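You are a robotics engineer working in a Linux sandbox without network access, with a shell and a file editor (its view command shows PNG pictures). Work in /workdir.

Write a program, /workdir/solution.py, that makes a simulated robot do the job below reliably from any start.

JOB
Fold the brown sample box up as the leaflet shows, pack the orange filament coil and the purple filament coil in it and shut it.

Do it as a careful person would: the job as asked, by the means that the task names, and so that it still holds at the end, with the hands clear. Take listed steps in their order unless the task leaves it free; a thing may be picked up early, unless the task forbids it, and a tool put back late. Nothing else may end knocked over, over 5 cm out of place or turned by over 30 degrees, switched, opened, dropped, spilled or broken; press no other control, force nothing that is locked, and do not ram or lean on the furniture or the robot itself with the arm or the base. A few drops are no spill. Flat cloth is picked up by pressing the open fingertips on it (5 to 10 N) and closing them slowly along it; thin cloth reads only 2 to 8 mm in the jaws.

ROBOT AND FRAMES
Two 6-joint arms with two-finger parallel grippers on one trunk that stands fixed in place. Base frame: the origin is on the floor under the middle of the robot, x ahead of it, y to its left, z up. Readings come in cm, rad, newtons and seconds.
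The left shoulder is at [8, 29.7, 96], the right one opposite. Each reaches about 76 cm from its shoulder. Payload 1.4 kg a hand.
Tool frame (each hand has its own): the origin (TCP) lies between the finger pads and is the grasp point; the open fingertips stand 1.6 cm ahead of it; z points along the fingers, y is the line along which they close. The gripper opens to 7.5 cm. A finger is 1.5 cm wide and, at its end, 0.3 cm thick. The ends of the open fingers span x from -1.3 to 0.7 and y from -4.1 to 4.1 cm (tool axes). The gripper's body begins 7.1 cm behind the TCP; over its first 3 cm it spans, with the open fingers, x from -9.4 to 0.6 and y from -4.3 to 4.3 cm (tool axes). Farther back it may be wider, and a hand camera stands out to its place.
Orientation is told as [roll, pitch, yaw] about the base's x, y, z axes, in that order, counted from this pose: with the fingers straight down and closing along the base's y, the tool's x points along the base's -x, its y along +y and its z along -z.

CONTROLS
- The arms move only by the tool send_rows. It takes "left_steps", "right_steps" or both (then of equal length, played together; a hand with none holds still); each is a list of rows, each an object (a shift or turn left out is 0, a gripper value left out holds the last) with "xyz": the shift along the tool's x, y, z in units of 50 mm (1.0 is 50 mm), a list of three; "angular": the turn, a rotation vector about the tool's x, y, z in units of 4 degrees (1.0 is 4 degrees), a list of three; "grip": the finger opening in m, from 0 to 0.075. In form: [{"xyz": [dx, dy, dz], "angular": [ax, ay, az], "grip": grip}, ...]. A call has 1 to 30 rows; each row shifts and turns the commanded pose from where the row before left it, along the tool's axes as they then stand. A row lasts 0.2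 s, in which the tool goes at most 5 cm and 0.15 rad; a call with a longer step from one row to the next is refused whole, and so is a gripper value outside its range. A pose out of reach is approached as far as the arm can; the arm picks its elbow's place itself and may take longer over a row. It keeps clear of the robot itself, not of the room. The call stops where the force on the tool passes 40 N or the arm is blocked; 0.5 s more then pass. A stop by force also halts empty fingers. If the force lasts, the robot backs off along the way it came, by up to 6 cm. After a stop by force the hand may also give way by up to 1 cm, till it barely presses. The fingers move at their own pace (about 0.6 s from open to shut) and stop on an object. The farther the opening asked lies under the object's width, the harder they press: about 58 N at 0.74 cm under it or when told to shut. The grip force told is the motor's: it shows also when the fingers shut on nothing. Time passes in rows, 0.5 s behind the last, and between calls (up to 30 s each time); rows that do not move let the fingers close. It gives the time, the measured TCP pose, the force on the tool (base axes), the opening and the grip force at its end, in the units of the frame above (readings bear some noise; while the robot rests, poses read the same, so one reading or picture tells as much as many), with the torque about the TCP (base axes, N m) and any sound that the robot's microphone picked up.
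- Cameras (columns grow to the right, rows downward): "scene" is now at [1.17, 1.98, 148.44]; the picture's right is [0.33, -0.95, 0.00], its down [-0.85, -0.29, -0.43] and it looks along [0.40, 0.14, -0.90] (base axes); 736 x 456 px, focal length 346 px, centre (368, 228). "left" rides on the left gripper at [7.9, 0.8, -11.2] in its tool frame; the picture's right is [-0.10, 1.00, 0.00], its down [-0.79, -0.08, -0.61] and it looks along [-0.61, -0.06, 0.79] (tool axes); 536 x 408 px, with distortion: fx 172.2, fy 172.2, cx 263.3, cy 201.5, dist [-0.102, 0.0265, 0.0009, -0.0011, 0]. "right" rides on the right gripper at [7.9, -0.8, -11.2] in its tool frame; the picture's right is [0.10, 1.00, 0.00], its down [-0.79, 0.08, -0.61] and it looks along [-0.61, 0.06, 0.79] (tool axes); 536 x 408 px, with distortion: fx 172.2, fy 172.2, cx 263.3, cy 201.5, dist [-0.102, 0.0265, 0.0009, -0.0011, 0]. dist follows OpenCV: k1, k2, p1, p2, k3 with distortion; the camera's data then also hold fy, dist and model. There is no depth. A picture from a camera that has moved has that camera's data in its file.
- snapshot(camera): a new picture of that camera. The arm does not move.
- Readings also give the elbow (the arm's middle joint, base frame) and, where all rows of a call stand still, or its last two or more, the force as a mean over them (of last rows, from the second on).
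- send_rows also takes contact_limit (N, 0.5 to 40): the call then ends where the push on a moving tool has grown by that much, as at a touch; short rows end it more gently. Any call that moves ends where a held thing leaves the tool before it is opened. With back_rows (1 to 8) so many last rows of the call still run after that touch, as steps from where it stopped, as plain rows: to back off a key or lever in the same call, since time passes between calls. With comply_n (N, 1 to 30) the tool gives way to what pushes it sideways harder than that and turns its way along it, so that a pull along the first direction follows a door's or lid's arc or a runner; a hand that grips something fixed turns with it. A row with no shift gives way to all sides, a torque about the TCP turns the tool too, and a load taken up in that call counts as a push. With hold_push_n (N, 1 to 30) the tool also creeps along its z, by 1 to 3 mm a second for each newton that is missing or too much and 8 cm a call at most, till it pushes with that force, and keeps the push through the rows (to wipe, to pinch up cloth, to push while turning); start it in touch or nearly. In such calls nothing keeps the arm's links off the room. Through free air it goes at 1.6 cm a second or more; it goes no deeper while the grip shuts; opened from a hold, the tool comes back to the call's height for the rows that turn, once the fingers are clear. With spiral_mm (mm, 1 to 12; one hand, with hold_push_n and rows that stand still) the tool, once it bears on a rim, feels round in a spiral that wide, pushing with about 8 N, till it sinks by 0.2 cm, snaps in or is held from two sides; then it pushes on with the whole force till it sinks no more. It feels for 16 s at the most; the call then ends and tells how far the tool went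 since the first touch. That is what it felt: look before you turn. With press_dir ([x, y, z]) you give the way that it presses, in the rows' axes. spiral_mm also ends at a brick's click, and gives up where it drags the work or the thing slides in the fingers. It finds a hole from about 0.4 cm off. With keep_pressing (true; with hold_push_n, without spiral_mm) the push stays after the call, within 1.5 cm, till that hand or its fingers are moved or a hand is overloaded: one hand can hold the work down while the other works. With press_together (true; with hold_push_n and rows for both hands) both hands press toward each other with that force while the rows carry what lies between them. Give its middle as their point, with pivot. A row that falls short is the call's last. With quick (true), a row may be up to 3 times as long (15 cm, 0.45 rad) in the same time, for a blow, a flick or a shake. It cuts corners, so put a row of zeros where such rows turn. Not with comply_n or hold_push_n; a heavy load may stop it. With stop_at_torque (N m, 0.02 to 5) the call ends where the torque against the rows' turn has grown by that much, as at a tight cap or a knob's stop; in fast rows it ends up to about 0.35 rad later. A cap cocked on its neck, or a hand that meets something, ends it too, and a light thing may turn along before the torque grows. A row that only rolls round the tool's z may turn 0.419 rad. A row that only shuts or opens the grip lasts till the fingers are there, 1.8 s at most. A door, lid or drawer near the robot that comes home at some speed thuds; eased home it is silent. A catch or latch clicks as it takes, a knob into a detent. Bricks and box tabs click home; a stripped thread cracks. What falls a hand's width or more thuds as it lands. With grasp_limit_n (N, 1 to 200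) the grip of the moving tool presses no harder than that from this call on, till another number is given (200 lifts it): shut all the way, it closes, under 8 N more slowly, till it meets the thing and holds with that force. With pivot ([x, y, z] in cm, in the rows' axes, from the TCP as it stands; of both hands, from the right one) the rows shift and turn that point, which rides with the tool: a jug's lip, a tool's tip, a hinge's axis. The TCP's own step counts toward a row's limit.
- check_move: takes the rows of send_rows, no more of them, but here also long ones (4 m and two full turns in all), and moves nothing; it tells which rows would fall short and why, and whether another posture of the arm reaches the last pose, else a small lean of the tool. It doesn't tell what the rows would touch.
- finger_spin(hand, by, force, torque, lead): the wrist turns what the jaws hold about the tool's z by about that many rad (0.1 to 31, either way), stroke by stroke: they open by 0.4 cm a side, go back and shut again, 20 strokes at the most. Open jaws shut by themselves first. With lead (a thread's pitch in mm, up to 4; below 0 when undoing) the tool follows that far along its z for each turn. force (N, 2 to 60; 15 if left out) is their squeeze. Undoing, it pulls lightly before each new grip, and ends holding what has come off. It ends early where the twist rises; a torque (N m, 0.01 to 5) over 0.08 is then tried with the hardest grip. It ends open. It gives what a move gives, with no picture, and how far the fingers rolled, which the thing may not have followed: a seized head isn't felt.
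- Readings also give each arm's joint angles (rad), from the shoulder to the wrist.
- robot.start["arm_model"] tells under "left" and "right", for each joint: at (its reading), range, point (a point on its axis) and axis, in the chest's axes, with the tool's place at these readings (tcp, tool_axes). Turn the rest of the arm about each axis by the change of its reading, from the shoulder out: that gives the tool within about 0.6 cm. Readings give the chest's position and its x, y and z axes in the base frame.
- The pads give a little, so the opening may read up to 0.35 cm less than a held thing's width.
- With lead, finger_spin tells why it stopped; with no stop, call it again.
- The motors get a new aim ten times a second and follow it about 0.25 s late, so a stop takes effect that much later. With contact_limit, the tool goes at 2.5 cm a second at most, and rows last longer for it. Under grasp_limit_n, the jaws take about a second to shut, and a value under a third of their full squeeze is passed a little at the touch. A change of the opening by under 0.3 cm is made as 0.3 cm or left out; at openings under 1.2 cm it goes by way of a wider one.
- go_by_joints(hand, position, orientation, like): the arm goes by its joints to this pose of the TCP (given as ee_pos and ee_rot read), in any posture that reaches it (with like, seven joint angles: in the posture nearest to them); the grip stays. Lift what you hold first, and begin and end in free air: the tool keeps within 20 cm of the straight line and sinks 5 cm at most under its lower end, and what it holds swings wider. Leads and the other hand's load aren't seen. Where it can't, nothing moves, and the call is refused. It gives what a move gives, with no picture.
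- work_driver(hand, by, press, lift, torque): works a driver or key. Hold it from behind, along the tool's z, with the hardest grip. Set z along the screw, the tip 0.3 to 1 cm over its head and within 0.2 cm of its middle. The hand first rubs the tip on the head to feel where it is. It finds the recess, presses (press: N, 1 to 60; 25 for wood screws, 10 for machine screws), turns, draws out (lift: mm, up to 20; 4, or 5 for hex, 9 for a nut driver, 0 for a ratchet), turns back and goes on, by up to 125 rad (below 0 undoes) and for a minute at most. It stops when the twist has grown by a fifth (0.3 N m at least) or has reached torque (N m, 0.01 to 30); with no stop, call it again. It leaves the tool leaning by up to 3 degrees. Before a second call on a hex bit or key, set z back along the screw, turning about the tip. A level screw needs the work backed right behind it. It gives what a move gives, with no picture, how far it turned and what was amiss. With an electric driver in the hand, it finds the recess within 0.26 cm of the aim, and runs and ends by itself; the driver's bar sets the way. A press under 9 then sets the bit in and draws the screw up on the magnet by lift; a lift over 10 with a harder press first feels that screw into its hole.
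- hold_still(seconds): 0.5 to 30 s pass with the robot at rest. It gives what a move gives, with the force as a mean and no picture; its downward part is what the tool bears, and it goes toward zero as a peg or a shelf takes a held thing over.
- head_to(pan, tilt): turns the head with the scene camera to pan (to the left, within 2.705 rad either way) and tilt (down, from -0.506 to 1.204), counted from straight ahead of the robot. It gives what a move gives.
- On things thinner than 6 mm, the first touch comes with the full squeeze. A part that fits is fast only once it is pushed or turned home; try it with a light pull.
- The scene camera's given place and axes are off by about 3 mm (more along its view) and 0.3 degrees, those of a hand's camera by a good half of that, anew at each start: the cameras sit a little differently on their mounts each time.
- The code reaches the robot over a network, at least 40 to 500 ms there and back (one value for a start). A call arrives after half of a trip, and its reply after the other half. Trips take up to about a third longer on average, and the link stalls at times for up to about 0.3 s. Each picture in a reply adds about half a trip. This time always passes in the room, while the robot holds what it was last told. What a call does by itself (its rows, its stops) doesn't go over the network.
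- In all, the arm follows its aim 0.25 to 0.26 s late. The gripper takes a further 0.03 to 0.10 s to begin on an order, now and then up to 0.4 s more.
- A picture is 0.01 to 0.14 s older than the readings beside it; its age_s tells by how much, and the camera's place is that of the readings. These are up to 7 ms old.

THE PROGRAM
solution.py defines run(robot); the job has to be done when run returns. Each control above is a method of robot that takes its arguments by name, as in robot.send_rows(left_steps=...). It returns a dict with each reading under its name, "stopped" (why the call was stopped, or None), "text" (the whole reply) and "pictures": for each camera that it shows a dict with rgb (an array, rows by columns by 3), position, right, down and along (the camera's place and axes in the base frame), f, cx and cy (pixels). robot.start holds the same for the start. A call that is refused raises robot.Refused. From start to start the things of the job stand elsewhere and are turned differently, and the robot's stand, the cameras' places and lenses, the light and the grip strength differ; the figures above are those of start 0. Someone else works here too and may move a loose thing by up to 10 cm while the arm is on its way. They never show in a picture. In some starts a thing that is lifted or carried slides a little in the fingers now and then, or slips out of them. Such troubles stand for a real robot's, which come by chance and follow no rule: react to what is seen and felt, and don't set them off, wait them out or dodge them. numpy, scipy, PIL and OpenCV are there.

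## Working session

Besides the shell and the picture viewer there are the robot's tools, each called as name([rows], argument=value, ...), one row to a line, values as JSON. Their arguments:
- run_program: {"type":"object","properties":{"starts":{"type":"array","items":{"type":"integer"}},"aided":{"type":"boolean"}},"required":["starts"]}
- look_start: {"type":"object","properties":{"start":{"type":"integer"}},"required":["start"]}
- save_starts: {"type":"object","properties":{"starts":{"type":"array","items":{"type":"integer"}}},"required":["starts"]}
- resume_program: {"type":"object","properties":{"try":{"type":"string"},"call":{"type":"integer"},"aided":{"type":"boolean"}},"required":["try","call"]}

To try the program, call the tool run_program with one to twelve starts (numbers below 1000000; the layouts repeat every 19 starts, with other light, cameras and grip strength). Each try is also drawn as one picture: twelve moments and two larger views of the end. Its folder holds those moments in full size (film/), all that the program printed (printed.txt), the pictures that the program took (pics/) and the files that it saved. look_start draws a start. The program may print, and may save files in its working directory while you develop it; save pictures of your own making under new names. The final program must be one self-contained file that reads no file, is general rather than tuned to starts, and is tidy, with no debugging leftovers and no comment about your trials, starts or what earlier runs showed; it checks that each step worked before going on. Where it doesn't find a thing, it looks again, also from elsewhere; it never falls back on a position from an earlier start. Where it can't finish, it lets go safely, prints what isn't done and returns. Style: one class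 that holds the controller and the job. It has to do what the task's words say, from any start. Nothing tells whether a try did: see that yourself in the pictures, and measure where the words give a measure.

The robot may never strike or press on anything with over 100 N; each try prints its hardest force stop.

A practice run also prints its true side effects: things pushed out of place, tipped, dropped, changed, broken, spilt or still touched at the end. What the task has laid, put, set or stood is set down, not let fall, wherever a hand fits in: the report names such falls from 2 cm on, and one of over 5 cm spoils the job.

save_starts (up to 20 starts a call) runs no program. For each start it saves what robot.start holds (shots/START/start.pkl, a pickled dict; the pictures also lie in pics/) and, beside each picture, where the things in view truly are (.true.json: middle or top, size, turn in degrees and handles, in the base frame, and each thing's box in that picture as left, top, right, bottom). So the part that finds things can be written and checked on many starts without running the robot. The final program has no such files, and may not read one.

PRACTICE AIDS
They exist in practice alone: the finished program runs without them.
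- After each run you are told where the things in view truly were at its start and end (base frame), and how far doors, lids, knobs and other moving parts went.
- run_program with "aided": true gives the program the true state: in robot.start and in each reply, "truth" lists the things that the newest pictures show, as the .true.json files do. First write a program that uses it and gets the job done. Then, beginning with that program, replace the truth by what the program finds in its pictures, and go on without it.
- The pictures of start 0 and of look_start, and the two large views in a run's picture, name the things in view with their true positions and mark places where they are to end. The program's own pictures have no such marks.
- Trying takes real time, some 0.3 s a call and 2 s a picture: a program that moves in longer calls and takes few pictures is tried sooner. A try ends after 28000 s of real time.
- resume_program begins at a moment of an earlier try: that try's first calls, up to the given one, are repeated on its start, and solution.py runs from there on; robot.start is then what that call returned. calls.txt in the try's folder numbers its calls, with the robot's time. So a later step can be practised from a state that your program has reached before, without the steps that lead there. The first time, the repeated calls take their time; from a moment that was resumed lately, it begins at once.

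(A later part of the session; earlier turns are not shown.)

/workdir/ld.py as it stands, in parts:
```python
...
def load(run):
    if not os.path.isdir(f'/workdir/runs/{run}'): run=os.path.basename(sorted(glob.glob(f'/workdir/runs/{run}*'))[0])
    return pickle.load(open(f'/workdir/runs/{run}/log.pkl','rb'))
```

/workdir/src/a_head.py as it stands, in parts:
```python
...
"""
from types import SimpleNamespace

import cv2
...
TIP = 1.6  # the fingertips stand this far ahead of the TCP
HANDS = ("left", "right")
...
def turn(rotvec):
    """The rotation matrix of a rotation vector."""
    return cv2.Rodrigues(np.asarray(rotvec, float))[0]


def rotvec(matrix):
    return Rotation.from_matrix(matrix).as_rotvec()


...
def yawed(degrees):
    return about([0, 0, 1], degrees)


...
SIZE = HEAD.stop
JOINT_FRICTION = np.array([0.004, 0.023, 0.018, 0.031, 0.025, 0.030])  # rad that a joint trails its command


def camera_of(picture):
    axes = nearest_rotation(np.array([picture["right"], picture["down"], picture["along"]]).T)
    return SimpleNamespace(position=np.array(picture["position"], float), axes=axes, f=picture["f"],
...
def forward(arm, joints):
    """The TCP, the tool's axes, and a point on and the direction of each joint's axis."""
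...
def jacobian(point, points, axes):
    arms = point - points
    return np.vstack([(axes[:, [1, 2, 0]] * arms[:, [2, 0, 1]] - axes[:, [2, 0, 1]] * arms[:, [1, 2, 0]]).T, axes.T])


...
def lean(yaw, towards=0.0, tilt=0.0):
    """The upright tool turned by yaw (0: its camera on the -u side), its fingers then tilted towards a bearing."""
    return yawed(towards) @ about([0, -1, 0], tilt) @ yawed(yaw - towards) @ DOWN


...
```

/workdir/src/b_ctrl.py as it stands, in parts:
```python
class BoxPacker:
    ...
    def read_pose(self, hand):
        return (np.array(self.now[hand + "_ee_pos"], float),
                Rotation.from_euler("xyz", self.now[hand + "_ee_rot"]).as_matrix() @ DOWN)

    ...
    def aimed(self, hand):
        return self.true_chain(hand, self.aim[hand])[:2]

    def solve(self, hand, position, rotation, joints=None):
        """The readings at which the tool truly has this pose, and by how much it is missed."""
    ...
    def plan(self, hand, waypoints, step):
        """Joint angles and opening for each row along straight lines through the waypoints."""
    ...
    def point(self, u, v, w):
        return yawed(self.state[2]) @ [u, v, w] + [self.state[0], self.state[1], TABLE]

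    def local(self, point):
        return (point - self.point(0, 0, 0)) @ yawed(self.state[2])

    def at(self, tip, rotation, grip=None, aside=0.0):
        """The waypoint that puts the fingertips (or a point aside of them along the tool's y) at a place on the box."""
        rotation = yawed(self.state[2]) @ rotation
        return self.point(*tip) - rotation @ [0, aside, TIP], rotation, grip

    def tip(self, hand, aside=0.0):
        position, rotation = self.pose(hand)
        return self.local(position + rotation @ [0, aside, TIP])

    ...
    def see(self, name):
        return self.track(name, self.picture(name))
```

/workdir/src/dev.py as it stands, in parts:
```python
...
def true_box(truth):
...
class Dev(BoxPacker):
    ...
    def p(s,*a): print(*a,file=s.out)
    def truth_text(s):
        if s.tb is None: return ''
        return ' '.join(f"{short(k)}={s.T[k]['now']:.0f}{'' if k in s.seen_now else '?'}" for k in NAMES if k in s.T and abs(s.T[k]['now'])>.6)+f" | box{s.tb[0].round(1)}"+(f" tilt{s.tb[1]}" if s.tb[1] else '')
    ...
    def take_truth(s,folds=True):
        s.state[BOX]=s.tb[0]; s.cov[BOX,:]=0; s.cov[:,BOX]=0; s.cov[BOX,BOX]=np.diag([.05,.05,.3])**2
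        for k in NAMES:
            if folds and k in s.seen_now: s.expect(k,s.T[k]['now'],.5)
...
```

```bash
cd /workdir; cat src/b_ctrl.py; cat src/dev.py; cat exp.py; cat build.sh; cat ld.py
```

```text
class BoxPacker:
    def __init__(self, robot):
        self.robot = robot
        self.now = robot.start
        self.arms = {hand: arm_of(robot.start, hand) for hand in HANDS}
        self.state = np.zeros(SIZE)
        spread = np.zeros(SIZE)
        for hand in HANDS:
            spread[ERRORS[hand]] = [0.025, 0.025, 0.025, 0.05, 0.05, 0.05, 0.5, 0.5, 0.3, 0.12, 0.12, 0.12]
        spread[HEAD] = [0.25, 0.25, 0.35, 0.004, 0.004, 0.004]
        self.cov = np.diag(spread ** 2)
        self.sent = {hand: self.read_pose(hand) for hand in HANDS}
        self.aim = {hand: self.joints(hand) for hand in HANDS}
        self.lead = {hand: np.zeros(6) for hand in HANDS}
        self.grip = {hand: 7.5 for hand in HANDS}

    # ---- arms ----

    def joints(self, hand):
        return np.array(self.now[hand + "_joint angles"])[JOINTS]

    def read_pose(self, hand):
        return (np.array(self.now[hand + "_ee_pos"], float),
                Rotation.from_euler("xyz", self.now[hand + "_ee_rot"]).as_matrix() @ DOWN)

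    def true_chain(self, hand, joints, state=None):
        """forward() for these readings, with the arm's estimated errors."""
        errors = (self.state if state is None else state)[ERRORS[hand]]
        tcp, tool, points, axes = forward(self.arms[hand], joints + errors[:6] + sag(self.arms[hand], joints))
        return tcp + errors[6:9], tool, points + errors[6:9], axes

    def pose(self, hand):
        return self.true_chain(hand, self.joints(hand))[:2]

    def aimed(self, hand):
        return self.true_chain(hand, self.aim[hand])[:2]

    def solve(self, hand, position, rotation, joints=None):
        """The readings at which the tool truly has this pose, and by how much it is missed."""
        arm, errors = self.arms[hand], self.state[ERRORS[hand]]
        joints = self.aim[hand] if joints is None else joints
        offset = errors[:6] + sag(arm, joints)
        low, high = arm.limits[:, 0] + 0.05, arm.limits[:, 1] - 0.05
        low[2] = 0.42
        joints, miss = inverse(arm, position - errors[6:9], rotation, joints + offset, low + offset, high + offset)
        return joints - offset, miss

    def plan(self, hand, waypoints, step):
        """Joint angles and opening for each row along straight lines through the waypoints."""
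        (position, rotation), joints, grip = self.aimed(hand), self.aim[hand], self.grip[hand]
        rows = []
        for goal, goal_rotation, goal_grip in waypoints:
            twist = rotvec(goal_rotation @ rotation.T)
            goal_grip = grip if goal_grip is None else goal_grip
            count = int(max(1, np.ceil(max(np.linalg.norm(goal - position) / step,
                                           np.linalg.norm(twist) / min(0.11, 0.07 * step),
                                           abs(goal_grip - grip) / 2.0))))
            for part in np.arange(1, count + 1) / count:
                joints, miss = self.solve(hand, position + part * (goal - position), turn(part * twist) @ rotation, joints)
                rows.append((joints, grip + part * (goal_grip - grip), miss))
            position, rotation, grip = goal, goal_rotation, goal_grip
        return rows

    def play(self, plans):
        """Send the planned rows, each joint led by its friction so that it arrives where it is aimed."""
        steps = {hand: [] for hand in plans}
        for index in range(max(map(len, plans.values()))):
            goals = {}
            for hand, rows in plans.items():
                joints, self.grip[hand], _ = rows[min(index, len(rows) - 1)]
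                self.lead[hand] = np.clip(self.lead[hand] + (joints - self.aim[hand]) / 0.008, -1, 1)
                self.aim[hand] = joints
                position, rotation = forward(self.arms[hand], joints + self.lead[hand] * JOINT_FRICTION)[:2]
                goals[hand] = (position - self.sent[hand][0], rotvec(self.sent[hand][1].T @ rotation))
            count = int(max(max(np.linalg.norm(shift) / 4.9, np.linalg.norm(twist) / 0.147)
                            for shift, twist in goals.values())) + 1
            for hand, (shift, twist) in goals.items():
                for _ in range(count):
                    position, rotation = self.sent[hand]
                    steps[hand].append({"xyz": (shift @ rotation / count / 5).tolist(),
                                        "angular": (np.degrees(twist) / count / 4).tolist(),
                                        "grip": float(np.clip(self.grip[hand] / 100, 0, 0.075))})
                    self.sent[hand] = (position + shift / count, rotation @ turn(twist / count))
        for first in range(0, len(steps[next(iter(steps))]), 30):
            self.now = self.robot.send_rows(**{hand + "_steps": rows[first:first + 30] for hand, rows in steps.items()})
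            if self.now["stopped"]:
                for hand in plans:
                    self.sent[hand], self.aim[hand], self.lead[hand] = self.read_pose(hand), self.joints(hand), np.zeros(6)
                return False
        return True

    def move(self, step=2.5, **waypoints):
        return self.play({hand: self.plan(hand, points, step) for hand, points in waypoints.items()})

    def swing(self, **goals):
        """Go through free air by the joints."""
        plans, ends = {}, {}
        for hand, (position, rotation, grip) in goals.items():
            ends[hand] = self.solve(hand, position, rotation)
        count = int(max(np.abs(joints - self.aim[hand]).max() for hand, (joints, _) in ends.items()) / 0.08) + 2
        for hand, (joints, miss) in ends.items():
            grip = self.grip[hand] if goals[hand][2] is None else goals[hand][2]
            plans[hand] = [(self.aim[hand] + part * (joints - self.aim[hand]), grip, miss)
                           for part in np.arange(1, count + 1) / count]
        return self.play(plans)

    # ---- the box frame ----

    def point(self, u, v, w):
        return yawed(self.state[2]) @ [u, v, w] + [self.state[0], self.state[1], TABLE]

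    def local(self, point):
        return (point - self.point(0, 0, 0)) @ yawed(self.state[2])

    def at(self, tip, rotation, grip=None, aside=0.0):
        """The waypoint that puts the fingertips (or a point aside of them along the tool's y) at a place on the box."""
        rotation = yawed(self.state[2]) @ rotation
        return self.point(*tip) - rotation @ [0, aside, TIP], rotation, grip

    def tip(self, hand, aside=0.0):
        position, rotation = self.pose(hand)
        return self.local(position + rotation @ [0, aside, TIP])

    def fold(self, name):
        return self.state[FOLDS.start + NAMES.index(name)]

    def expect(self, name, angle, spread):
        index = FOLDS.start + NAMES.index(name)
        self.cov[index, :] = self.cov[:, index] = 0
        self.state[index], self.cov[index, index] = angle, spread ** 2

    def loosen(self, shift, yaw):
        self.cov[BOX, BOX] += np.diag([shift, shift, yaw]) ** 2

    # ---- seeing ----

    def picture(self, name):
        return camera_of(self.robot.snapshot(camera=name)["pictures"][name])

    def corrected(self, name, camera, state):
        """The camera where it truly is by this state, and how its shift and turn depend on the state.

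        Six more entries behind the state hold what the arm's errors do not explain in this one picture."""
        slope = np.hstack([np.zeros((6, SIZE)), np.eye(6)])
        position, axes = camera.position, camera.axes
        if name in HANDS:
            read_tcp, read_tool = forward(self.arms[name], self.joints(name))[:2]
            tcp, tool, points, joint_axes = self.true_chain(name, self.joints(name), state)
            position = tcp + tool @ ((position - read_tcp) @ read_tool + state[ERRORS[name]][9:])
            axes = tool @ read_tool.T @ axes
            slope[:, ERRORS[name]] = np.hstack([jacobian(position, points, joint_axes),
                                                np.vstack([np.hstack([np.eye(3), tool]), np.zeros((3, 6))])])
        else:
            position, axes = position + state[HEAD][:3], turn(state[HEAD][3:]) @ axes
            slope[:, HEAD] = np.eye(6)
        moved = {"position": position + state[SIZE:SIZE + 3], "axes": turn(state[SIZE + 3:]) @ axes}
        return SimpleNamespace(**{**vars(camera), **moved}), slope

    def track(self, name, camera):
        """Fit the box's edges to a picture and update the estimate; gives the share of edges that were found."""
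        features = colour_features(camera.rgb)
        prior = np.r_[self.state, np.zeros(6)]
        cov = np.diag(np.r_[np.zeros(SIZE), np.repeat([0.12, 0.006] if name in HANDS else [0.02, 0.0003], 3) ** 2] + 1e-8)
        cov[:SIZE, :SIZE] += self.cov
        information = np.linalg.inv(cov)
        state = prior.copy()
        spreads = np.sqrt(np.diag(cov)[FOLDS])

        def look(reach, panels=None):
            view, slope = self.corrected(name, camera, state)
            edges = edge_profiles(view, features, state, reach, panels)
            if edges is not None:
                edges.slope = edges.by_camera @ slope
                edges.slope[:, :FOLDS.stop] += edges.by_state
            return edges

        sure = ~(CARRIED & (spreads > 4)).any(1)
        edges = look(1, sure)
        if edges is not None:
            rigid = cov.copy()
            rigid[FOLDS, :] = rigid[:, FOLDS] = 0
            doubt = np.sqrt(np.percentile(np.einsum("ni,ij,nj->n", edges.slope, rigid, edges.slope), 75))
            if doubt > 2:
                state += self.best_guess(look(min(int(3 * doubt) + 3, 45), sure), rigid)
        for index in np.flatnonzero(spreads > 4):
            sure = ~(CARRIED & (spreads > 4) & (np.arange(len(NAMES)) > index)).any(1)
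            angles = state[FOLDS.start + index] + np.arange(-3 * spreads[index], 3.01 * spreads[index], 2.5)
            scores = []
            for angle in angles[angles > -4]:
                state[FOLDS.start + index] = angle
                edges = look(2, CARRIED[:, index] & sure)
                found = 0 if edges is None else (np.minimum(edges.response.max(1), 0.7) - 0.3)[edges.response.any(1)].sum()
                scores.append(found - 0.15 * ((angle - prior[FOLDS.start + index]) / spreads[index]) ** 2)
            state[FOLDS.start + index] = angles[angles > -4][np.argmax(scores)]
        for reach in (8, 5, 4, 3, 3):
            edges = look(reach)
            if edges is None:
                return 0.0
            response = np.maximum(edges.response - 0.12 - (reach > 5) * np.median(edges.response, 1, keepdims=True), 0)
            step = np.zeros(len(state))
            for width in reach / np.array([2, 2, 3]):
                expected = edges.slope @ step
                peak = (response * np.exp(-(edges.offsets - expected[:, None]) ** 2 / (2 * max(width, 1.5) ** 2))).argmax(1)
                near = response ** 4 * (np.abs(edges.offsets - edges.offsets[peak][:, None]) < 1.6)
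                offset = near @ edges.offsets / (near.sum(1) + 1e-12)
                weight = np.minimum(response[np.arange(len(peak)), peak] / 0.2, 1)
                weight = weight / (1 + ((offset - expected) / max(width / 2, 0.7)) ** 2)
                total = edges.slope.T @ (edges.slope * weight[:, None]) / 4 + information
                step = np.linalg.solve(total, edges.slope.T @ (weight * offset) / 4 - information @ (state - prior))
            state += step
        counted = edges.response.any(1)
        self.found = dict(zip(NAMES, np.bincount(edges.panel, weight > 0.4, len(NAMES))))
        self.fit = (self.corrected(name, camera, state)[0], state, edges, offset, weight)
        share = (weight > 0.4).sum() / (counted.sum() + 20)
        if share > 0.4:
            self.state, self.cov = state[:SIZE], np.linalg.inv(total)[:SIZE, :SIZE]
        return share

    @staticmethod
    def best_guess(edges, cov):
        """The step within a wide uncertainty that lays most edges on something like them."""
        random = np.random.default_rng(0)
        values, vectors = np.linalg.eigh(cov)
        root = vectors * np.sqrt(np.maximum(values, 0))
        _, strengths, directions = np.linalg.svd(edges.slope @ root, full_matrices=False)
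        basis = root @ directions[:6].T
        slope = edges.slope @ basis
        strengths = np.maximum(strengths[:basis.shape[1]] / np.sqrt(len(slope)), 1e-3)
        response = np.maximum(np.minimum(edges.response, 0.7) - np.median(edges.response, 1, keepdims=True), 0)
        guesses = random.normal(size=(6000, basis.shape[1])) * 1.3
        for blur, keep in ((4, 150), (3, 60), (2, 20), (1, 5), (0.7, 1)):
            smooth = cv2.GaussianBlur(response, (0, 0), sigmaX=2 * blur, sigmaY=1e-3) * np.sqrt(blur + 1)
            index = np.rint((guesses @ slope.T - edges.offsets[0]) * 2).astype(int).clip(0, len(edges.offsets) - 1)
            score = smooth[np.arange(len(slope)), index].sum(1) - 0.3 * (guesses ** 2).sum(1)
            best = guesses[np.argsort(-score)[:keep]]
            guesses = np.repeat(best, 3000 // keep, 0)
            guesses = np.vstack([best, guesses + random.normal(size=guesses.shape) * np.minimum(0.5 * blur / strengths, 0.5)])
        return basis @ best[0]

    def see(self, name):
        return self.track(name, self.picture(name))


# ================= development harness =================
import pickle, time, sys, os, traceback
np.set_printoptions(precision=2, suppress=True, linewidth=220)
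TN={'front wall':'front','wall top':'top','inner wall':'inner','back wall':'back','lid':'lid','lid flap':'flap','left side':('side',-1),'right side':('side',1),'left lid wing':('wing',-1),'right lid wing':('wing',1),'left back ear':('ear',-1,1),'right back ear':('ear',1,1),'left front ear':('ear',-1,-1),'right front ear':('ear',1,-1)}
def short(n):
    if isinstance(n,str): return n
    return {'side':'S','wing':'W','ear':'E'}[n[0]]+'nf'[n[1]>0]+('FB'[n[2]>0] if len(n)>2 else '')
def true_box(truth):
    now={t['name']:t for t in truth}
    if 'brown sample box' not in now: return None
    b=now['brown sample box']; c=np.array(b['centre']); num=0
    for nm,p in(('lid',None),('front wall',(0,-8.15)),('back wall',(0,8.15)),('left side',(-7.65,0)),('right side',(7.65,0))):
        t=now.get('brown sample box '+nm)
        if t and p: d=np.array(t['pivot'])-c; num+=complex(d[0],d[1])*complex(p[0],-p[1])
    yaw=np.degrees(np.angle(num)) if abs(num)>100 else b['yaw']
    return np.array([c[0],c[1],yaw]),b['tilt'],c[2]
class Spy:
    def __init__(s,robot,dev): s._r=robot; s._d=dev; s.start=robot.start; s.Refused=robot.Refused
    def __getattr__(s,name):
        def call(**kw):
            d=s._d
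            if name=='snapshot': d.mark()
            r=getattr(s._r,name)(**kw); d.got(name,kw,r); return r
        return call
class Dev(BoxPacker):
    verbose=True; use_truth=False
    def __init__(s,robot):
        s.log=[]; s.T={}; s.tb=None; s.n=0; s.out=open('trace.txt','w',buffering=1); s.fits=[]; s.seen_now=set()
        BoxPacker.__init__(s,Spy(robot,s)); s.got('start',{},robot.start); s.n=0
    def mark(s): pass
    def got(s,name,kw,r):
        if name not in('snapshot','check_move','start'): s.n+=1
        elif name=='snapshot': s.n+=1
        s.log.append(dict(call=name,n=s.n,kw=kw,reply=r,state=s.state.copy(),cov=s.cov.copy(),aim=dict(s.aim),sent=dict(s.sent),lead=dict(s.lead),grip=dict(s.grip),extra={k:pickle.loads(pickle.dumps(getattr(s,k))) for k in getattr(s,'KEEP',()) if hasattr(s,k)}))
        if 'truth' in r:
            s.seen_now=set()
            for t in r['truth']:
                k=TN.get(t['name'][17:],t['name']); s.T[k]=t; s.seen_now.add(k)
            s.tb=true_box(r['truth']) or s.tb
        for l in r.get('text','').split('\n'):
            if l and not l.startswith(('left','right','clock','chest','head','taken')): s.p('   TEXT',l[:300])
        if r.get('stopped'): s.p('   STOPPED',r['stopped'])
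    def p(s,*a): print(*a,file=s.out)
    def truth_text(s):
        if s.tb is None: return ''
        return ' '.join(f"{short(k)}={s.T[k]['now']:.0f}{'' if k in s.seen_now else '?'}" for k in NAMES if k in s.T and abs(s.T[k]['now'])>.6)+f" | box{s.tb[0].round(1)}"+(f" tilt{s.tb[1]}" if s.tb[1] else '')
    def play(s,plans,**kw):
        miss=max(r[2] for rows in plans.values() for r in rows)
        ok=BoxPacker.play(s,plans,**kw)
        t=f"#{s.n} t={s.now['clock']:.0f} "
        for h in plans:
            p,R=s.aimed(h); F=np.array(s.now[h+'_contact_force'])@yawed(s.state[2])
            t+=f"{h[0].upper()}{s.local(p+R[:,2]*TIP).round(1)} d{(s.tip(h)-s.local(p+R[:,2]*TIP)).round(1)} F{F.round().astype(int)} g{s.now[h+'_finger_gap']:.2f} "
        s.p(t+(f'MISS {miss:.1f} ' if miss>.3 else '')+s.truth_text()); return ok
    def track(s,name,cam,*a,**k):
        t0=time.process_time(); before=s.state.copy(); s.fit=None; sh=BoxPacker.track(s,name,cam,*a,**k)
        s.p(f"#{s.n} see {name} share {sh:.2f} ({time.process_time()-t0:.1f}s) est",' '.join(f"{short(k)}={a:.0f}" for k,a in zip(NAMES,s.state[FOLDS]) if abs(a)>1.5),s.state[:3].round(1),'TRUE',s.truth_text())
        if s.fit is not None: cv2.imwrite(f'fit_{s.n:03d}_{name}.jpg',draw_fit(s.fit),[1,92])
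        return sh
    def take_truth(s,folds=True):
        s.state[BOX]=s.tb[0]; s.cov[BOX,:]=0; s.cov[:,BOX]=0; s.cov[BOX,BOX]=np.diag([.05,.05,.3])**2
        for k in NAMES:
            if folds and k in s.seen_now: s.expect(k,s.T[k]['now'],.5)
    def restore(s,run,n):
        log=pickle.load(open(f'/workdir/runs/{run}/log.pkl','rb')); i=max(i for i,e in enumerate(log) if e['n']==n); e=log[min(i+1,len(log)-1)]
        s.arms=log[0]['arms']; s.state,s.cov=e['state'],e['cov']; e=log[i]; s.aim,s.sent,s.lead,s.grip=e['aim'],e['sent'],e['lead'],e['grip']
        for k,v in e['extra'].items(): setattr(s,k,v)
        for e in log[:i+1]:
            if 'clock' in e['reply']: s.now=e['reply']
            for t in e['reply'].get('truth',[]): s.T[TN.get(t['name'][17:],t['name'])]=t
        s.n=n; s.log=[dict(e,reply={**e['reply'],'pictures':{}}) for e in log[:i+1]]
    def save(s):
        s.log[0]['arms']=s.arms; pickle.dump(s.log,open('log.pkl','wb'))
def draw_fit(fit,sc=1.5):
    cam,state,e,off,w=fit
    im=cv2.resize(cam.rgb[...,::-1],None,fx=sc,fy=sc,interpolation=cv2.INTER_CUBIC)
    for p,n,o,k in zip(e.pixel,e.normal,off,w):
        cv2.circle(im,tuple(((p+.5)*sc).astype(int).tolist()),1,(0,255,0) if k>.4 else (0,0,255),-1)
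    return im
def run(robot):
    d=Dev(robot)
    try: experiment(d)
    except Exception: d.p(traceback.format_exc()); print('EXCEPTION')
    finally: d.save()
def calib(d):
    d.take_truth()
    for k in range(2):
        d.swing(left=d.at((-3,12+3*k,10-4*k),lean(-10-40*k,-30,15+20*k),0),right=d.at((-3,-12,10-4*k),lean(50+40*k,60,25+15*k),0))
        d.see('left'); d.see('right')
def experiment(d):
    calib(d); d.see('scene')
    RR=lean(90,75,42)
    d.swing(right=d.at((0,-5,3),RR,7.5)); d.move(step=1,right=[d.at((0,-5,-1.2),RR)]); d.see('scene')
    d.take_truth()
    R=lean(-90,0,50); aside=-3.75*np.sign(R[2,1])
    A=lambda u,w:d.at((u,3,w),R,7.5,aside)
    d.swing(left=A(-15,4)); d.move(step=1,left=[A(-15,1.2)]); d.see('left')
    d.move(step=.6,left=[A(-15,-.2)])
    for u in(-14,-13,-12,-11.5): d.move(step=.5,left=[A(u,-.1)])
    d.see('left')
    arc=lambda a,r=4.2:A(-7.65-r*np.cos(np.radians(a)),.15+r*np.sin(np.radians(a)))
    for a in (8,16,30):
        d.move(step=.5,left=[arc(a)])
    d.see('scene'); last=30
    for a in (45,70,90,110,130,150):
        d.move(step=.8,left=[arc(b) for b in np.arange(last,a+1,5)]); d.p('   PUSHED',a)
        last=max(a-70,10)
        d.move(step=.8,left=[arc(b) for b in np.arange(a,last-1,-10)])
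        d.now=d.robot.hold_still(seconds=3); d.p('   REST',d.truth_text())
    d.now=d.robot.hold_still(seconds=30); d.p('   REST',d.truth_text()); d.see('left')
#!/bin/sh
cd /workdir; cat src/a_head.py src/b_ctrl.py src/c_job.py src/dev.py exp.py > solution.py; python3 -m py_compile solution.py
exec(open('/workdir/src/a_head.py').read()); exec(open('/workdir/src/b_ctrl.py').read()); exec(open('/workdir/src/c_job.py').read()); exec(open('/workdir/src/dev.py').read())
import glob
def load(run):
    if not os.path.isdir(f'/workdir/runs/{run}'): run=os.path.basename(sorted(glob.glob(f'/workdir/runs/{run}*'))[0])
    return pickle.load(open(f'/workdir/runs/{run}/log.pkl','rb'))
```

View /workdir/start0/pics/000_scene.png

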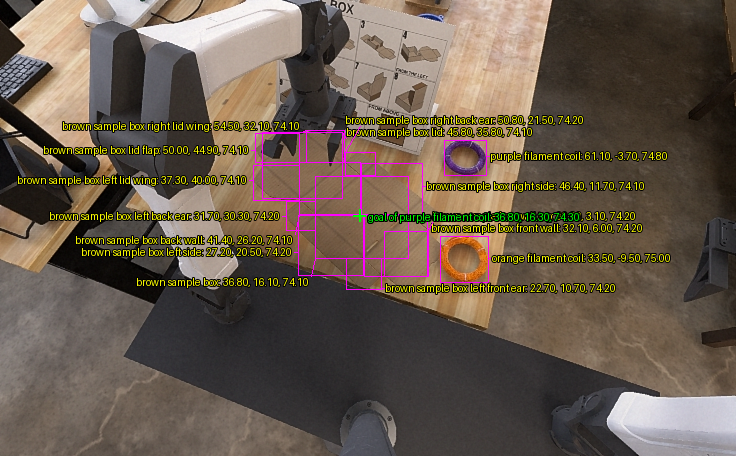

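```bash
cd /workdir; ls shots/3 shots/3/pics; python3 -c "
import json
t=json.load(open('shots/3/pics/000_scene.true.json'))
print(type(t)); 
for e in (t if isinstance(t,list) else t.get('things',t)): print(e)
"; cat runs/006_start10/trace.txt | cut -c1-220 | grep -v TEXT | head -70; ls v | tail -40; ls runs/006_start10
```

```text
shots/3:
pics
start.pkl

shots/3/pics:
000_left.json
000_left.png
000_left.true.json
000_right.json
000_right.png
000_right.true.json
000_scene.json
000_scene.png
000_scene.true.json
<class 'dict'>
{'name': 'brown sample box', 'centre': [31.2, 1.0, 74.1], 'size': [15.3, 16.3, 0.3], 'yaw': 3.0, 'tilt': 0, 'foot_top_z': [74.0, 74.3], 'box': [272, 229, 357, 310]}
{'name': 'orange filament coil', 'centre': [29.8, -21.8, 75.0], 'size': [10.8, 10.8, 1.7], 'yaw': -67.0, 'tilt': 2, 'foot_top_z': [73.9, 76.2], 'box': [381, 222, 426, 262]}
{'name': 'brown sample box inside', 'top': [31.2, 1.2, 74.3], 'size': [12.6, 12.6], 'yaw': 3.0}
{'name': 'purple filament coil', 'centre': [60.8, -15.3, 74.8], 'size': [10.8, 10.8, 1.7], 'yaw': 58.0, 'tilt': 0, 'foot_top_z': [74.0, 75.7], 'box': [322, 140, 360, 171]}
{'name': 'brown sample box left side', 'centre': [20.6, 0.4, 74.1], 'moves': 'turns', 'axis': [-0.06, 1.0, 0.0], 'pivot': [23.5, 0.6, 74.1], 'now': -0.0, 'shut_open': [90.0, 0.0], 'box': [291, 283, 363, 325]}
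{'name': 'brown sample box inner wall', 'centre': [32.2, -16.5, 74.1], 'handles': [[32.3, -18.5, 74.1]], 'moves': 'turns', 'axis': [-1.0, -0.06, 0.0], 'pivot': [32.0, -13.6, 74.1], 'now': 0.0, 'shut_open': [90.0, 0.0], 'box': [358, 215, 401, 272]}
{'name': 'brown sample box back wall', 'centre': [30.5, 12.1, 74.1], 'moves': 'turns', 'axis': [1.0, 0.06, 0.0], 'pivot': [30.7, 9.2, 74.1], 'now': 0.0, 'shut_open': [90.0, 0.0], 'box': [248, 252, 289, 320]}
{'name': 'brown sample box left back ear', 'centre': [20.0, 11.1, 74.1], 'handles': [[21.0, 13.5, 74.1]], 'moves': 'turns', 'axis': [1.0, 0.06, 0.0], 'pivot': [20.1, 8.2, 74.1], 'now': 0.0, 'shut_open': [90.0, 0.0], 'box': [266, 311, 296, 335]}
{'name': 'brown sample box wall top', 'centre': [32.0, -13.3, 74.1], 'moves': 'turns', 'axis': [-1.0, -0.06, 0.0], 'pivot': [32.0, -12.9, 74.1], 'now': -0.0, 'shut_open': [90.0, 0.0], 'box': [356, 221, 381, 272]}
{'name': 'brown sample box front wall', 'centre': [31.8, -10.0, 74.1], 'moves': 'turns', 'axis': [-1.0, -0.06, 0.0], 'pivot': [31.6, -7.1, 74.1], 'now': -0.0, 'shut_open': [90.0, 0.0], 'box': [334, 221, 380, 283]}
{'name': 'brown sample box right side', 'centre': [41.7, 1.7, 74.1], 'moves': 'turns', 'axis': [0.06, -1.0, 0.0], 'pivot': [38.8, 1.5, 74.1], 'now': -0.0, 'shut_open': [90.0, 0.0], 'box': [269, 211, 333, 251]}
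{'name': 'brown sample box left front ear', 'centre': [21.3, -10.3, 74.1], 'handles': [[22.5, -12.5, 74.1]], 'moves': 'turns', 'axis': [-1.0, -0.06, 0.0], 'pivot': [21.0, -7.4, 74.1], 'now': -0.0, 'shut_open': [90.0, 0.0], 'box': [356, 275, 387, 302]}
{'name': 'brown sample box right back ear', 'centre': [41.1, 12.4, 74.1], 'handles': [[40.5, 14.6, 74.1]], 'moves': 'turns', 'axis': [1.0, 0.06, 0.0], 'pivot': [41.3, 9.5, 74.1], 'now': 0.0, 'shut_open': [90.0, 0.0], 'box': [244, 240, 272, 259]}
{'name': 'brown sample box right front ear', 'centre': [42.3, -9.1, 74.2], 'handles': [[42.0, -11.4, 74.2]], 'moves': 'turns', 'axis': [-1.0, -0.06, 0.0], 'pivot': [42.2, -6.1, 74.1], 'now': -0.0, 'shut_open': [90.0, 0.0], 'box': [326, 206, 354, 228]}
{'name': 'brown sample box lid', 'centre': [29.9, 22.6, 74.1], 'moves': 'turns', 'axis': [1.0, 0.06, 0.0], 'pivot': [30.3, 15.0, 74.1], 'now': 0.0, 'shut_open': [90.0, 0.0], 'box': [183, 262, 264, 347]}
{'name': 'brown sample box left lid wing', 'centre': [20.4, 22.4, 74.1], 'handles': [[18.4, 23.7, 74.1]], 'moves': 'turns', 'axis': [-0.06, 1.0, 0.0], 'pivot': [22.7, 22.2, 74.1], 'now': 0.0, 'shut_open': [90.0, 0.0], 'box': [197, 319, 262, 357]}
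#1 t=4 L[-3.2 12.  10. ] d[ 0.3 -0.  -0.1] F[-4 -2  0] g0.00 R[ -3.2 -12.3   9.9] d[-0.1  0.1 -0. ] F[-6 -8  0] g0.00  | box[ 49.6  18.7 -15. ]
#2 see left share 0.78 (0.2s) est  [ 49.6  18.7 -15. ] TRUE  | box[ 49.6  18.7 -15. ]
#3 see right share 0.70 (0.2s) est  [ 49.6  18.7 -15. ] TRUE  | box[ 49.6  18.7 -15. ]
#4 t=9 L[-3.2 15.   5.9] d[-0.2 -0.2 -0.5] F[ 5  2 -2] g0.00 R[ -3.1 -12.2   5.9] d[ 0.1 -0.4 -0.9] F[ 4  6 -2] g0.00  | box[ 49.6  18.7 -15. ]
#5 see left share 0.79 (0.1s) est  [ 49.6  18.7 -15. ] TRUE  | box[ 49.6  18.7 -15. ]
#6 see right share 0.60 (0.2s) est  [ 49.6  18.7 -15.1] TRUE  | box[ 49.6  18.7 -15. ]
#7 see scene share 0.77 (0.1s) est  [ 49.6  18.7 -15.1] TRUE  | box[ 49.6  18.7 -15. ]
#8 t=12 R[ 0. -5.  3.] d[-0.6 -0.3 -0.2] F[-6 -9  2] g7.47  | box[ 49.6  18.7 -15. ]
#9 t=14 R[-0.  -5.  -1.2] d[0.1 1.3 2.5] F[-4 -7  7] g7.47  | box[ 50.   19.4 -14.8]
#10 see scene share 0.45 (0.1s) est  [ 49.6  18.7 -15. ] TRUE  | box[ 50.   19.4 -14.8]
#11 t=19 L[-12.8   2.9   6.6] d[-0.4  0.2 -0.1] F[ 2  2 -3] g7.50  | box[ 50.   19.4 -14.8]
#12 t=20 L[-12.6   3.    4.1] d[-1.   0.2 -0.5] F[-1  0  3] g7.50  | box[ 50.   19.4 -14.8]
#13 see left share 0.64 (0.2s) est  [ 50.   19.4 -14.6] TRUE  | box[ 50.   19.4 -14.8]
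#14 t=23 L[-12.6   3.    2.7] d[0.3 0.3 0.2] F[-5  0 11] g7.47  | box[ 50.   19.4 -14.8]
#15 t=24 L[-11.6   3.    2.8] d[-0.4  0.4  0.2] F[-8  0  3] g7.47  | box[ 50.   19.4 -14.8]
   STOPPED stopped in row 3 (left hand): the force on the tool passed its limit at 40 N (the readings are from after the stop); the commanded pose is now the measured one
#16 t=26 L[-11.5   3.6   3. ] d[0. 0. 0.] F[ 0 -1  0] g7.47  | box[ 50.   19.4 -14.8]
#17 t=27 L[-9.6  3.   2.8] d[-1.8  0.4  0.1] F[-22  -4  24] g7.44  | box[ 50.   19.4 -14.8]
#18 t=28 L[-9.1  3.   2.8] d[-2.3  0.4  0.1] F[-28  -4  27] g7.41  | box[ 50.   19.4 -14.8]
#19 see left share 0.61 (0.1s) est  [ 50.   19.4 -14.5] TRUE  | box[ 50.   19.4 -14.8]
#20 t=31 L[-9.4  3.   3.6] d[-2.6  0.4  0.7] F[ 1  0 -5] g7.50  | box[ 50.   19.4 -14.8]
#21 t=32 L[-9.3  3.   4.2] d[-2.9  0.4  0.7] F[-1  0 -4] g7.50  | box[ 50.   19.4 -14.8]
#22 t=33 L[-8.9  3.   5.1] d[-1.9  0.3  1.4] F[ 0  0 -5] g7.50  | box[ 50.   19.4 -14.8]
#23 see scene share 0.72 (0.1s) est  [ 50.   19.4 -14.6] TRUE  | box[ 50.   19.4 -14.8]
#24 t=35 L[-8.2  3.   6. ] d[-2.   0.4  1.1] F[-1  0 -5] g7.50  | box[ 50.   19.4 -14.8]
   PUSHED 45
#25 t=37 L[-9.3  3.   4.1] d[-2.7  0.6  0.4] F[1 0 3] g7.50  | box[ 50.   19.4 -14.8]
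   REST  | box[ 50.   19.4 -14.8]
#27 t=44 L[-6.7  3.   7. ] d[-2.1  0.5  1.2] F[ 0 -1 -6] g7.50  | box[ 50.   19.4 -14.8]
   PUSHED 70
#28 t=46 L[-9.4  3.   3.8] d[-3.   0.6  0.3] F[1 0 3] g7.50  | box[ 50.   19.4 -14.8]
   REST  | box[ 50.   19.4 -14.8]
#30 t=54 L[-5.2  3.   7.2] d[-2.4  0.5  0.5] F[-4 -1  1] g7.50  | box[ 50.   19.4 -14.8]
   PUSHED 90
#31 t=57 L[-9.2  3.   4.5] d[-2.8  0.5  0.3] F[2 0 3] g7.50  | box[ 50.   19.4 -14.8]
   REST  | box[ 50.   19.4 -14.8]
#33 t=65 L[-3.8  3.   7. ] d[-2.4  0.5  0.7] F[-4 -1  3] g7.50  | box[ 50.   19.4 -14.8]
   PUSHED 110
#34 t=68 L[-8.5  3.   5.7] d[-2.9  0.6  0.4] F[1 0 4] g7.50  | box[ 50.   19.4 -14.8]
   REST  | box[ 50.   19.4 -14.8]
#36 t=76 L[-2.5  3.   6.2] d[-2.4  0.6  0.7] F[-3  0  3] g7.50  | box[ 50.   19.4 -14.8]
   PUSHED 130
#37 t=78 L[-7.3  3.   6.7] d[-2.5  0.6  1.2] F[2 1 0] g7.50  | box[ 50.   19.4 -14.8]
   REST  | box[ 50.   19.4 -14.8]
#39 t=87 L[-1.6  3.   5.1] d[-1.8  0.6  1.6] F[-5 -1  4] g7.50  | box[ 50.   19.4 -14.8]
   PUSHED 150
#40 t=89 L[-6.   3.   7.2] d[-2.4  0.5  1.1] F[ 4  1 -3] g7.50  | box[ 50.   19.4 -14.8]
   REST  | box[ 50.   19.4 -14.8]
   REST  | box[ 50.   19.4 -14.8]
#43 see left share 0.63 (0.1s) est  [ 50.   19.4 -14.6] TRUE  | box[ 50.   19.4 -14.8]
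a.png
b.png
c.png
m0.png
m1.png
calls.txt
film
film.png
fit_002_left.jpg
fit_003_right.jpg
fit_005_left.jpg
fit_006_right.jpg
fit_007_scene.jpg
fit_010_scene.jpg
fit_013_left.jpg
fit_019_left.jpg
fit_023_scene.jpg
fit_043_left.jpg
log.pkl
pics
printed.txt
solution.py
trace.txt
```

```bash
cd /workdir; cat mont.py; python3 - <<'E'
import cv2
ims=[]
for s,box in ((2,None),):
    pass
im=cv2.imread('runs/006_start10/fit_013_left.jpg'); print(im.shape)
E
ls runs/*/pics | head -80; python3 mont.py v/a.png 2 1.0 runs/006_start10/fit_019_left.jpg runs/006_start10/fit_023_scene.jpg
```

```text
import sys,cv2,numpy as np
# mont.py out cols scale files...
out,cols,sc=sys.argv[1],int(sys.argv[2]),float(sys.argv[3])
ims=[]
for f in sys.argv[4:]:
    im=cv2.imread(f)
    im=cv2.resize(im,None,fx=sc,fy=sc,interpolation=cv2.INTER_CUBIC if sc>1 else cv2.INTER_AREA)
    cv2.putText(im,f.split('/')[-1][:-4],(4,16),0,.55,(0,255,255),2); ims.append(im)
H=max(i.shape[0] for i in ims);W=max(i.shape[1] for i in ims)
ims=[cv2.copyMakeBorder(i,0,H-i.shape[0],0,W-i.shape[1],0) for i in ims]
while len(ims)%cols: ims.append(np.zeros_like(ims[0]))
cv2.imwrite(out,np.vstack([np.hstack(ims[i:i+cols]) for i in range(0,len(ims),cols)]))
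(612, 804, 3)
runs/002_start0/pics:
000_left.json
000_left.png
000_right.json
000_right.png
000_scene.json
000_scene.png
010_left.json
010_left.png
012_left.json
012_left.png
015_left.json
015_left.png
017_left.json
017_left.png
019_left.json
019_left.png
022_left.json
022_left.png
024_left.json
024_left.png
026_left.json
026_left.png
027_scene.json
027_scene.png
029_left.json
029_left.png
031_left.json
031_left.png
034_left.json
034_left.png
035_right.json
035_right.png
037_left.json
037_left.png
040_left.json
040_left.png

runs/003_start2/pics:
000_left.json
000_left.png
000_right.json
000_right.png
000_scene.json
000_scene.png
004_left.json
004_left.png
006_left.json
006_left.png
009_left.json
009_left.png
011_left.json
011_left.png
023_left.json
023_left.png
025_scene.json
025_scene.png
035_left.json
035_left.png
037_scene.json
037_scene.png
039_scene.json
039_scene.png
041_scene.json
041_scene.png
043_scene.json
043_scene.png
045_scene.json
045_scene.png
047_scene.json
047_scene.png
049_scene.json
049_scene.png
051_scene.json
051_scene.png
053_scene.json
053_scene.png
055_scene.json
055_scene.png
057_scene.json
```

View /workdir/v/a.png

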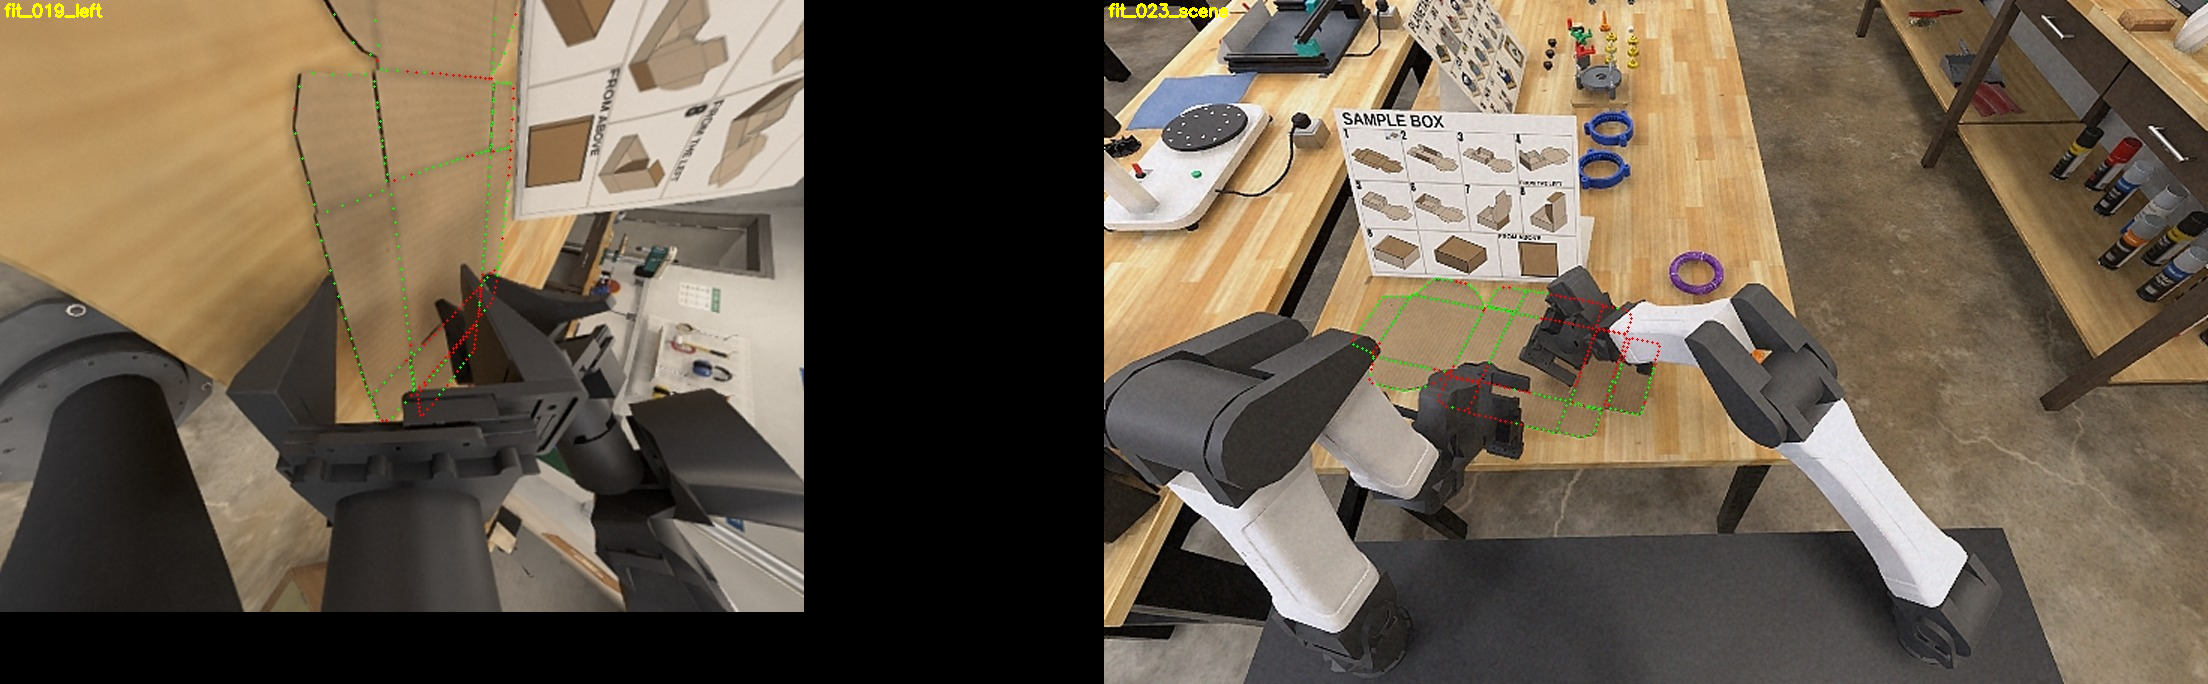

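```bash
cd /workdir; python3 - <<'E'
import re
s=open('src/b_ctrl.py').read()
s=s.replace('''        self.grip = {hand: 7.5 for hand in HANDS}
''','''        self.grip = {hand: 7.5 for hand in HANDS}
        self.push = {hand: np.zeros(3) for hand in HANDS}
        self.bias = {hand: np.zeros(6) for hand in HANDS}
''')
a=s.index('    def plan(self'); b=s.index('    # ---- the box frame')
s=s[:a]+'''    def plan(self, hand, waypoints, step):
        """The rows along straight lines through the waypoints."""
        (position, rotation), joints = self.aimed(hand), self.aim[hand]
        grip, push, rows = self.grip[hand], self.push[hand], []
        for goal in waypoints:
            twist = rotvec(goal.rotation @ rotation.T)
            goal_grip = grip if goal.grip is None else goal.grip
            count = int(max(1, np.ceil(max(np.linalg.norm(goal.position - position) / step,
                                           np.linalg.norm(twist) / min(0.11, 0.07 * step),
                                           np.linalg.norm(goal.push - push) / 3, abs(goal_grip - grip) / 2.0))))
            for part in np.arange(1, count + 1) / count:
                joints, miss = self.solve(hand, position + part * (goal.position - position),
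                                          turn(part * twist) @ rotation, joints)
                rows.append(Row(joints, grip + part * (goal_grip - grip), push + part * (goal.push - push), goal.aside, miss))
            position, rotation, grip, push = goal.position, goal.rotation, goal_grip, goal.push
        return rows

    def command(self, hand, row):
        """The pose to command for a row: the soft joints are led by their friction and by the wanted push."""
        arm = self.arms[hand]
        tcp, tool, points, axes = forward(arm, row.joints)
        bias = row.push @ jacobian(tcp + tool @ [0, row.aside, TIP], points, axes)[:3] / JOINT_STIFFNESS
        self.lead[hand] = np.clip(self.lead[hand] + (row.joints + bias - self.aim[hand] - self.bias[hand]) / 0.008, -1, 1)
        self.aim[hand], self.bias[hand], self.grip[hand], self.push[hand] = row.joints, bias, row.grip, row.push
        joints = np.clip(row.joints + bias + self.lead[hand] * JOINT_FRICTION, *(arm.limits + [0.01, -0.01]).T)
        return forward(arm, joints)[:2]

    def play(self, plans):
        steps = {hand: [] for hand in plans}
        for index in range(max(map(len, plans.values()))):
            goals = {}
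            for hand, rows in plans.items():
                position, rotation = self.command(hand, rows[min(index, len(rows) - 1)])
                goals[hand] = (position - self.sent[hand][0], rotvec(self.sent[hand][1].T @ rotation))
            count = int(max(max(np.linalg.norm(shift) / 4.9, np.linalg.norm(twist) / 0.147)
                            for shift, twist in goals.values())) + 1
            for hand, (shift, twist) in goals.items():
                for _ in range(count):
                    position, rotation = self.sent[hand]
                    steps[hand].append({"xyz": (shift @ rotation / count / 5).tolist(),
                                        "angular": (np.degrees(twist) / count / 4).tolist(),
                                        "grip": float(np.clip(self.grip[hand] / 100, 0, 0.075))})
                    self.sent[hand] = (position + shift / count, rotation @ turn(twist / count))
        for first in range(0, len(steps[next(iter(steps))]), 30):
            self.now = self.robot.send_rows(**{hand + "_steps": rows[first:first + 30] for hand, rows in steps.items()})
            if self.now["stopped"]:
                for hand in plans:
                    self.sent[hand], self.aim[hand] = self.read_pose(hand), self.joints(hand)
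                    self.lead[hand], self.bias[hand], self.push[hand] = np.zeros(6), np.zeros(6), np.zeros(3)
                return False
        return True

    def move(self, step=2.5, **waypoints):
        return self.play({hand: self.plan(hand, points, step) for hand, points in waypoints.items()})

    def swing(self, **goals):
        """Go through free air by the joints."""
        plans, ends = {}, {}
        for hand, goal in goals.items():
            ends[hand] = self.solve(hand, goal.position, goal.rotation)
        count = int(max(np.abs(joints - self.aim[hand]).max() for hand, (joints, _) in ends.items()) / 0.08) + 2
        for hand, (joints, miss) in ends.items():
            grip = self.grip[hand] if goals[hand].grip is None else goals[hand].grip
            plans[hand] = [Row(self.aim[hand] + part * (joints - self.aim[hand]), grip, np.zeros(3), 0.0, miss)
                           for part in np.arange(1, count + 1) / count]
        return self.play(plans)

'''+s[b:]
s=s.replace('''    def at(self, tip, rotation, grip=None, aside=0.0):
        """The waypoint that puts the fingertips (or a point aside of them along the tool's y) at a place on the box."""
        rotation = yawed(self.state[2]) @ rotation
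        return self.point(*tip) - rotation @ [0, aside, TIP], rotation, grip
''','''    def at(self, tip, rotation, grip=None, aside=0.0, push=(0, 0, 0)):
        """The waypoint that puts the fingertips (or a point aside of them along the tool's y) at a place on the box."""
        rotation = yawed(self.state[2]) @ rotation
        return Waypoint(self.point(*tip) - rotation @ [0, aside, TIP], rotation, grip, yawed(self.state[2]) @ push, aside)
''')
open('src/b_ctrl.py','w').write(s)
s=open('src/a_head.py').read()
s=s.replace("from types import SimpleNamespace\n","from collections import namedtuple\nfrom types import SimpleNamespace\n")
s=s.replace("# rad that a joint trails its command\n","""# rad that a joint trails its command
JOINT_STIFFNESS = np.array([8000, 8000, 8000, 1000, 1000, 1000])  # N cm per rad
Waypoint = namedtuple("Waypoint", "position rotation grip push aside")
Row = namedtuple("Row", "joints grip push aside miss")
""")
open('src/a_head.py','w').write(s)
s=open('src/dev.py').read()
s=s.replace("miss=max(r[2] for","miss=max(r.miss for")
s=s.replace("'head','taken')","'head','taken','stops so far')")
s=s.replace("grip=dict(s.grip),extra","grip=dict(s.grip),push=dict(s.push),bias=dict(s.bias),extra")
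s=s.replace("s.aim,s.sent,s.lead,s.grip=e['aim'],e['sent'],e['lead'],e['grip']","s.aim,s.sent,s.lead,s.grip,s.push,s.bias=e['aim'],e['sent'],e['lead'],e['grip'],e['push'],e['bias']")
s=s.replace("""            p,R=s.aimed(h); F=np.array(s.now[h+'_contact_force'])@yawed(s.state[2])
            t+=f"{h[0].upper()}{s.local(p+R[:,2]*TIP).round(1)} d{(s.tip(h)-s.local(p+R[:,2]*TIP)).round(1)} F{F.round().astype(int)} g{s.now[h+'_finger_gap']:.2f} \"""",
"""            p,R=s.aimed(h); F=np.array(s.now[h+'_contact_force'])@yawed(s.state[2]); a=plans[h][-1].aside; q=s.local(p+R@[0,a,TIP])
            t+=f"{h[0].upper()}{vec(q)} d{vec(s.tip(h,a)-q)} F{vec(F,0)} g{s.now[h+'_finger_gap']:.1f} \"""")
s=s.replace("def true_box(","def vec(v,n=1): return '('+','.join(f'{x:.{n}f}'.replace('-0.0','0').replace('0.0','0') if abs(x)<.05 else f'{x:.{n}f}' for x in v)+')'\ndef true_box(")
s=s.replace("box{s.tb[0].round(1)}","box{vec(s.tb[0])}").replace("s.state[:3].round(1),'TRUE'","vec(s.state[:3]),'TRUE'")
open('src/dev.py','w').write(s)
E
grep -h TEXT runs/006_start10/trace.txt | sort | uniq -c | cut -c1-200
python3 - <<'E'
import pickle
s=pickle.load(open('/workdir/shots/3/start.pkl','rb'))
print(s['arm_model']['left']['range'])
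E
cat > exp.py <<'E'
def calib(d):
    d.take_truth()
    for k in range(2):
        d.swing(left=d.at((-3,12+3*k,10-4*k),lean(-10-40*k,-30,15+20*k),0),right=d.at((-3,-12,10-4*k),lean(50+40*k,60,25+15*k),0))
        d.see('left'); d.see('right')
def rest(d,t=2):
    d.now=d.robot.hold_still(seconds=t); d.p('   REST',d.truth_text())
def experiment(d):
    calib(d); d.see('scene')
    RR=lean(90,75,35)
    H=lambda w,push=(0,0,0):d.at((1,-3,w),RR,0,0,push)
    R=lean(-90,0,12); aside=-3.75*np.sign(R[2,1])
    A=lambda u,w,push=(0,0,0):d.at((u,5,w),R,7.5,aside,push)
    d.swing(right=H(3),left=A(-15,4)); d.move(step=1,right=[H(.3),H(.3,(0,0,-20))],left=[A(-15,1)]); d.see('left'); d.see('scene')
    for N in (5,8,11):
        d.take_truth()
        d.move(step=.6,left=[A(-14.6,0.1,(0,0,-1))])
        d.move(step=.6,left=[A(-13.45,0.1,(0,0,-.5)),A(-13.45,.1,(N,0,0))],right=[H(.3,(0,0,-20)),H(.3,(0,0,-20)),H(.3,(-N/2,0,-20))])
        for w,k in((.6,1),(1.2,1),(2,.7),(3,.3)):
            d.move(step=.3,left=[A(-7.65-np.sqrt(5.8**2-w*w),w,(N*k,0,0))],right=[H(.3,(-N*k/2,0,-20))])
        if d.T['side',-1]['now']>12: break
        d.move(left=[A(-15,3)],right=[H(.3,(0,0,-20))])
    d.see('left'); d.see('scene')
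    d.move(step=.6,left=[A(-10.5,3)]); d.move(step=.6,left=[A(-13,2)]); rest(d)
    for u,w in((-9,3),(-7.8,3),(-6.8,3),(-5.5,3),(-4,2.5)):
        d.move(step=.6,left=[A(u-1,3),A(u,w)]); d.p('   PUSHED'); rest(d,1)
        d.move(step=.6,left=[A(u-1,3),A(u-4.5,3)]); rest(d)
    d.see('left'); d.see('scene'); rest(d,30)
E
./build.sh
```

```text
      1    TEXT stopped in row 3 (left hand): the force on the tool passed its limit at 40 N (the readings are from after the stop); the commanded pose is now the measured one
     25    TEXT stops so far: 1, the hardest at 40 N
[[-2.58309, 3.01942], [-1.53589, 2.05949], [0.0, 0.0], [0.03491, 3.05433], [-1.53589, 1.53589], [0.03491, 3.10669], [-2.05949, 2.05949]]
```

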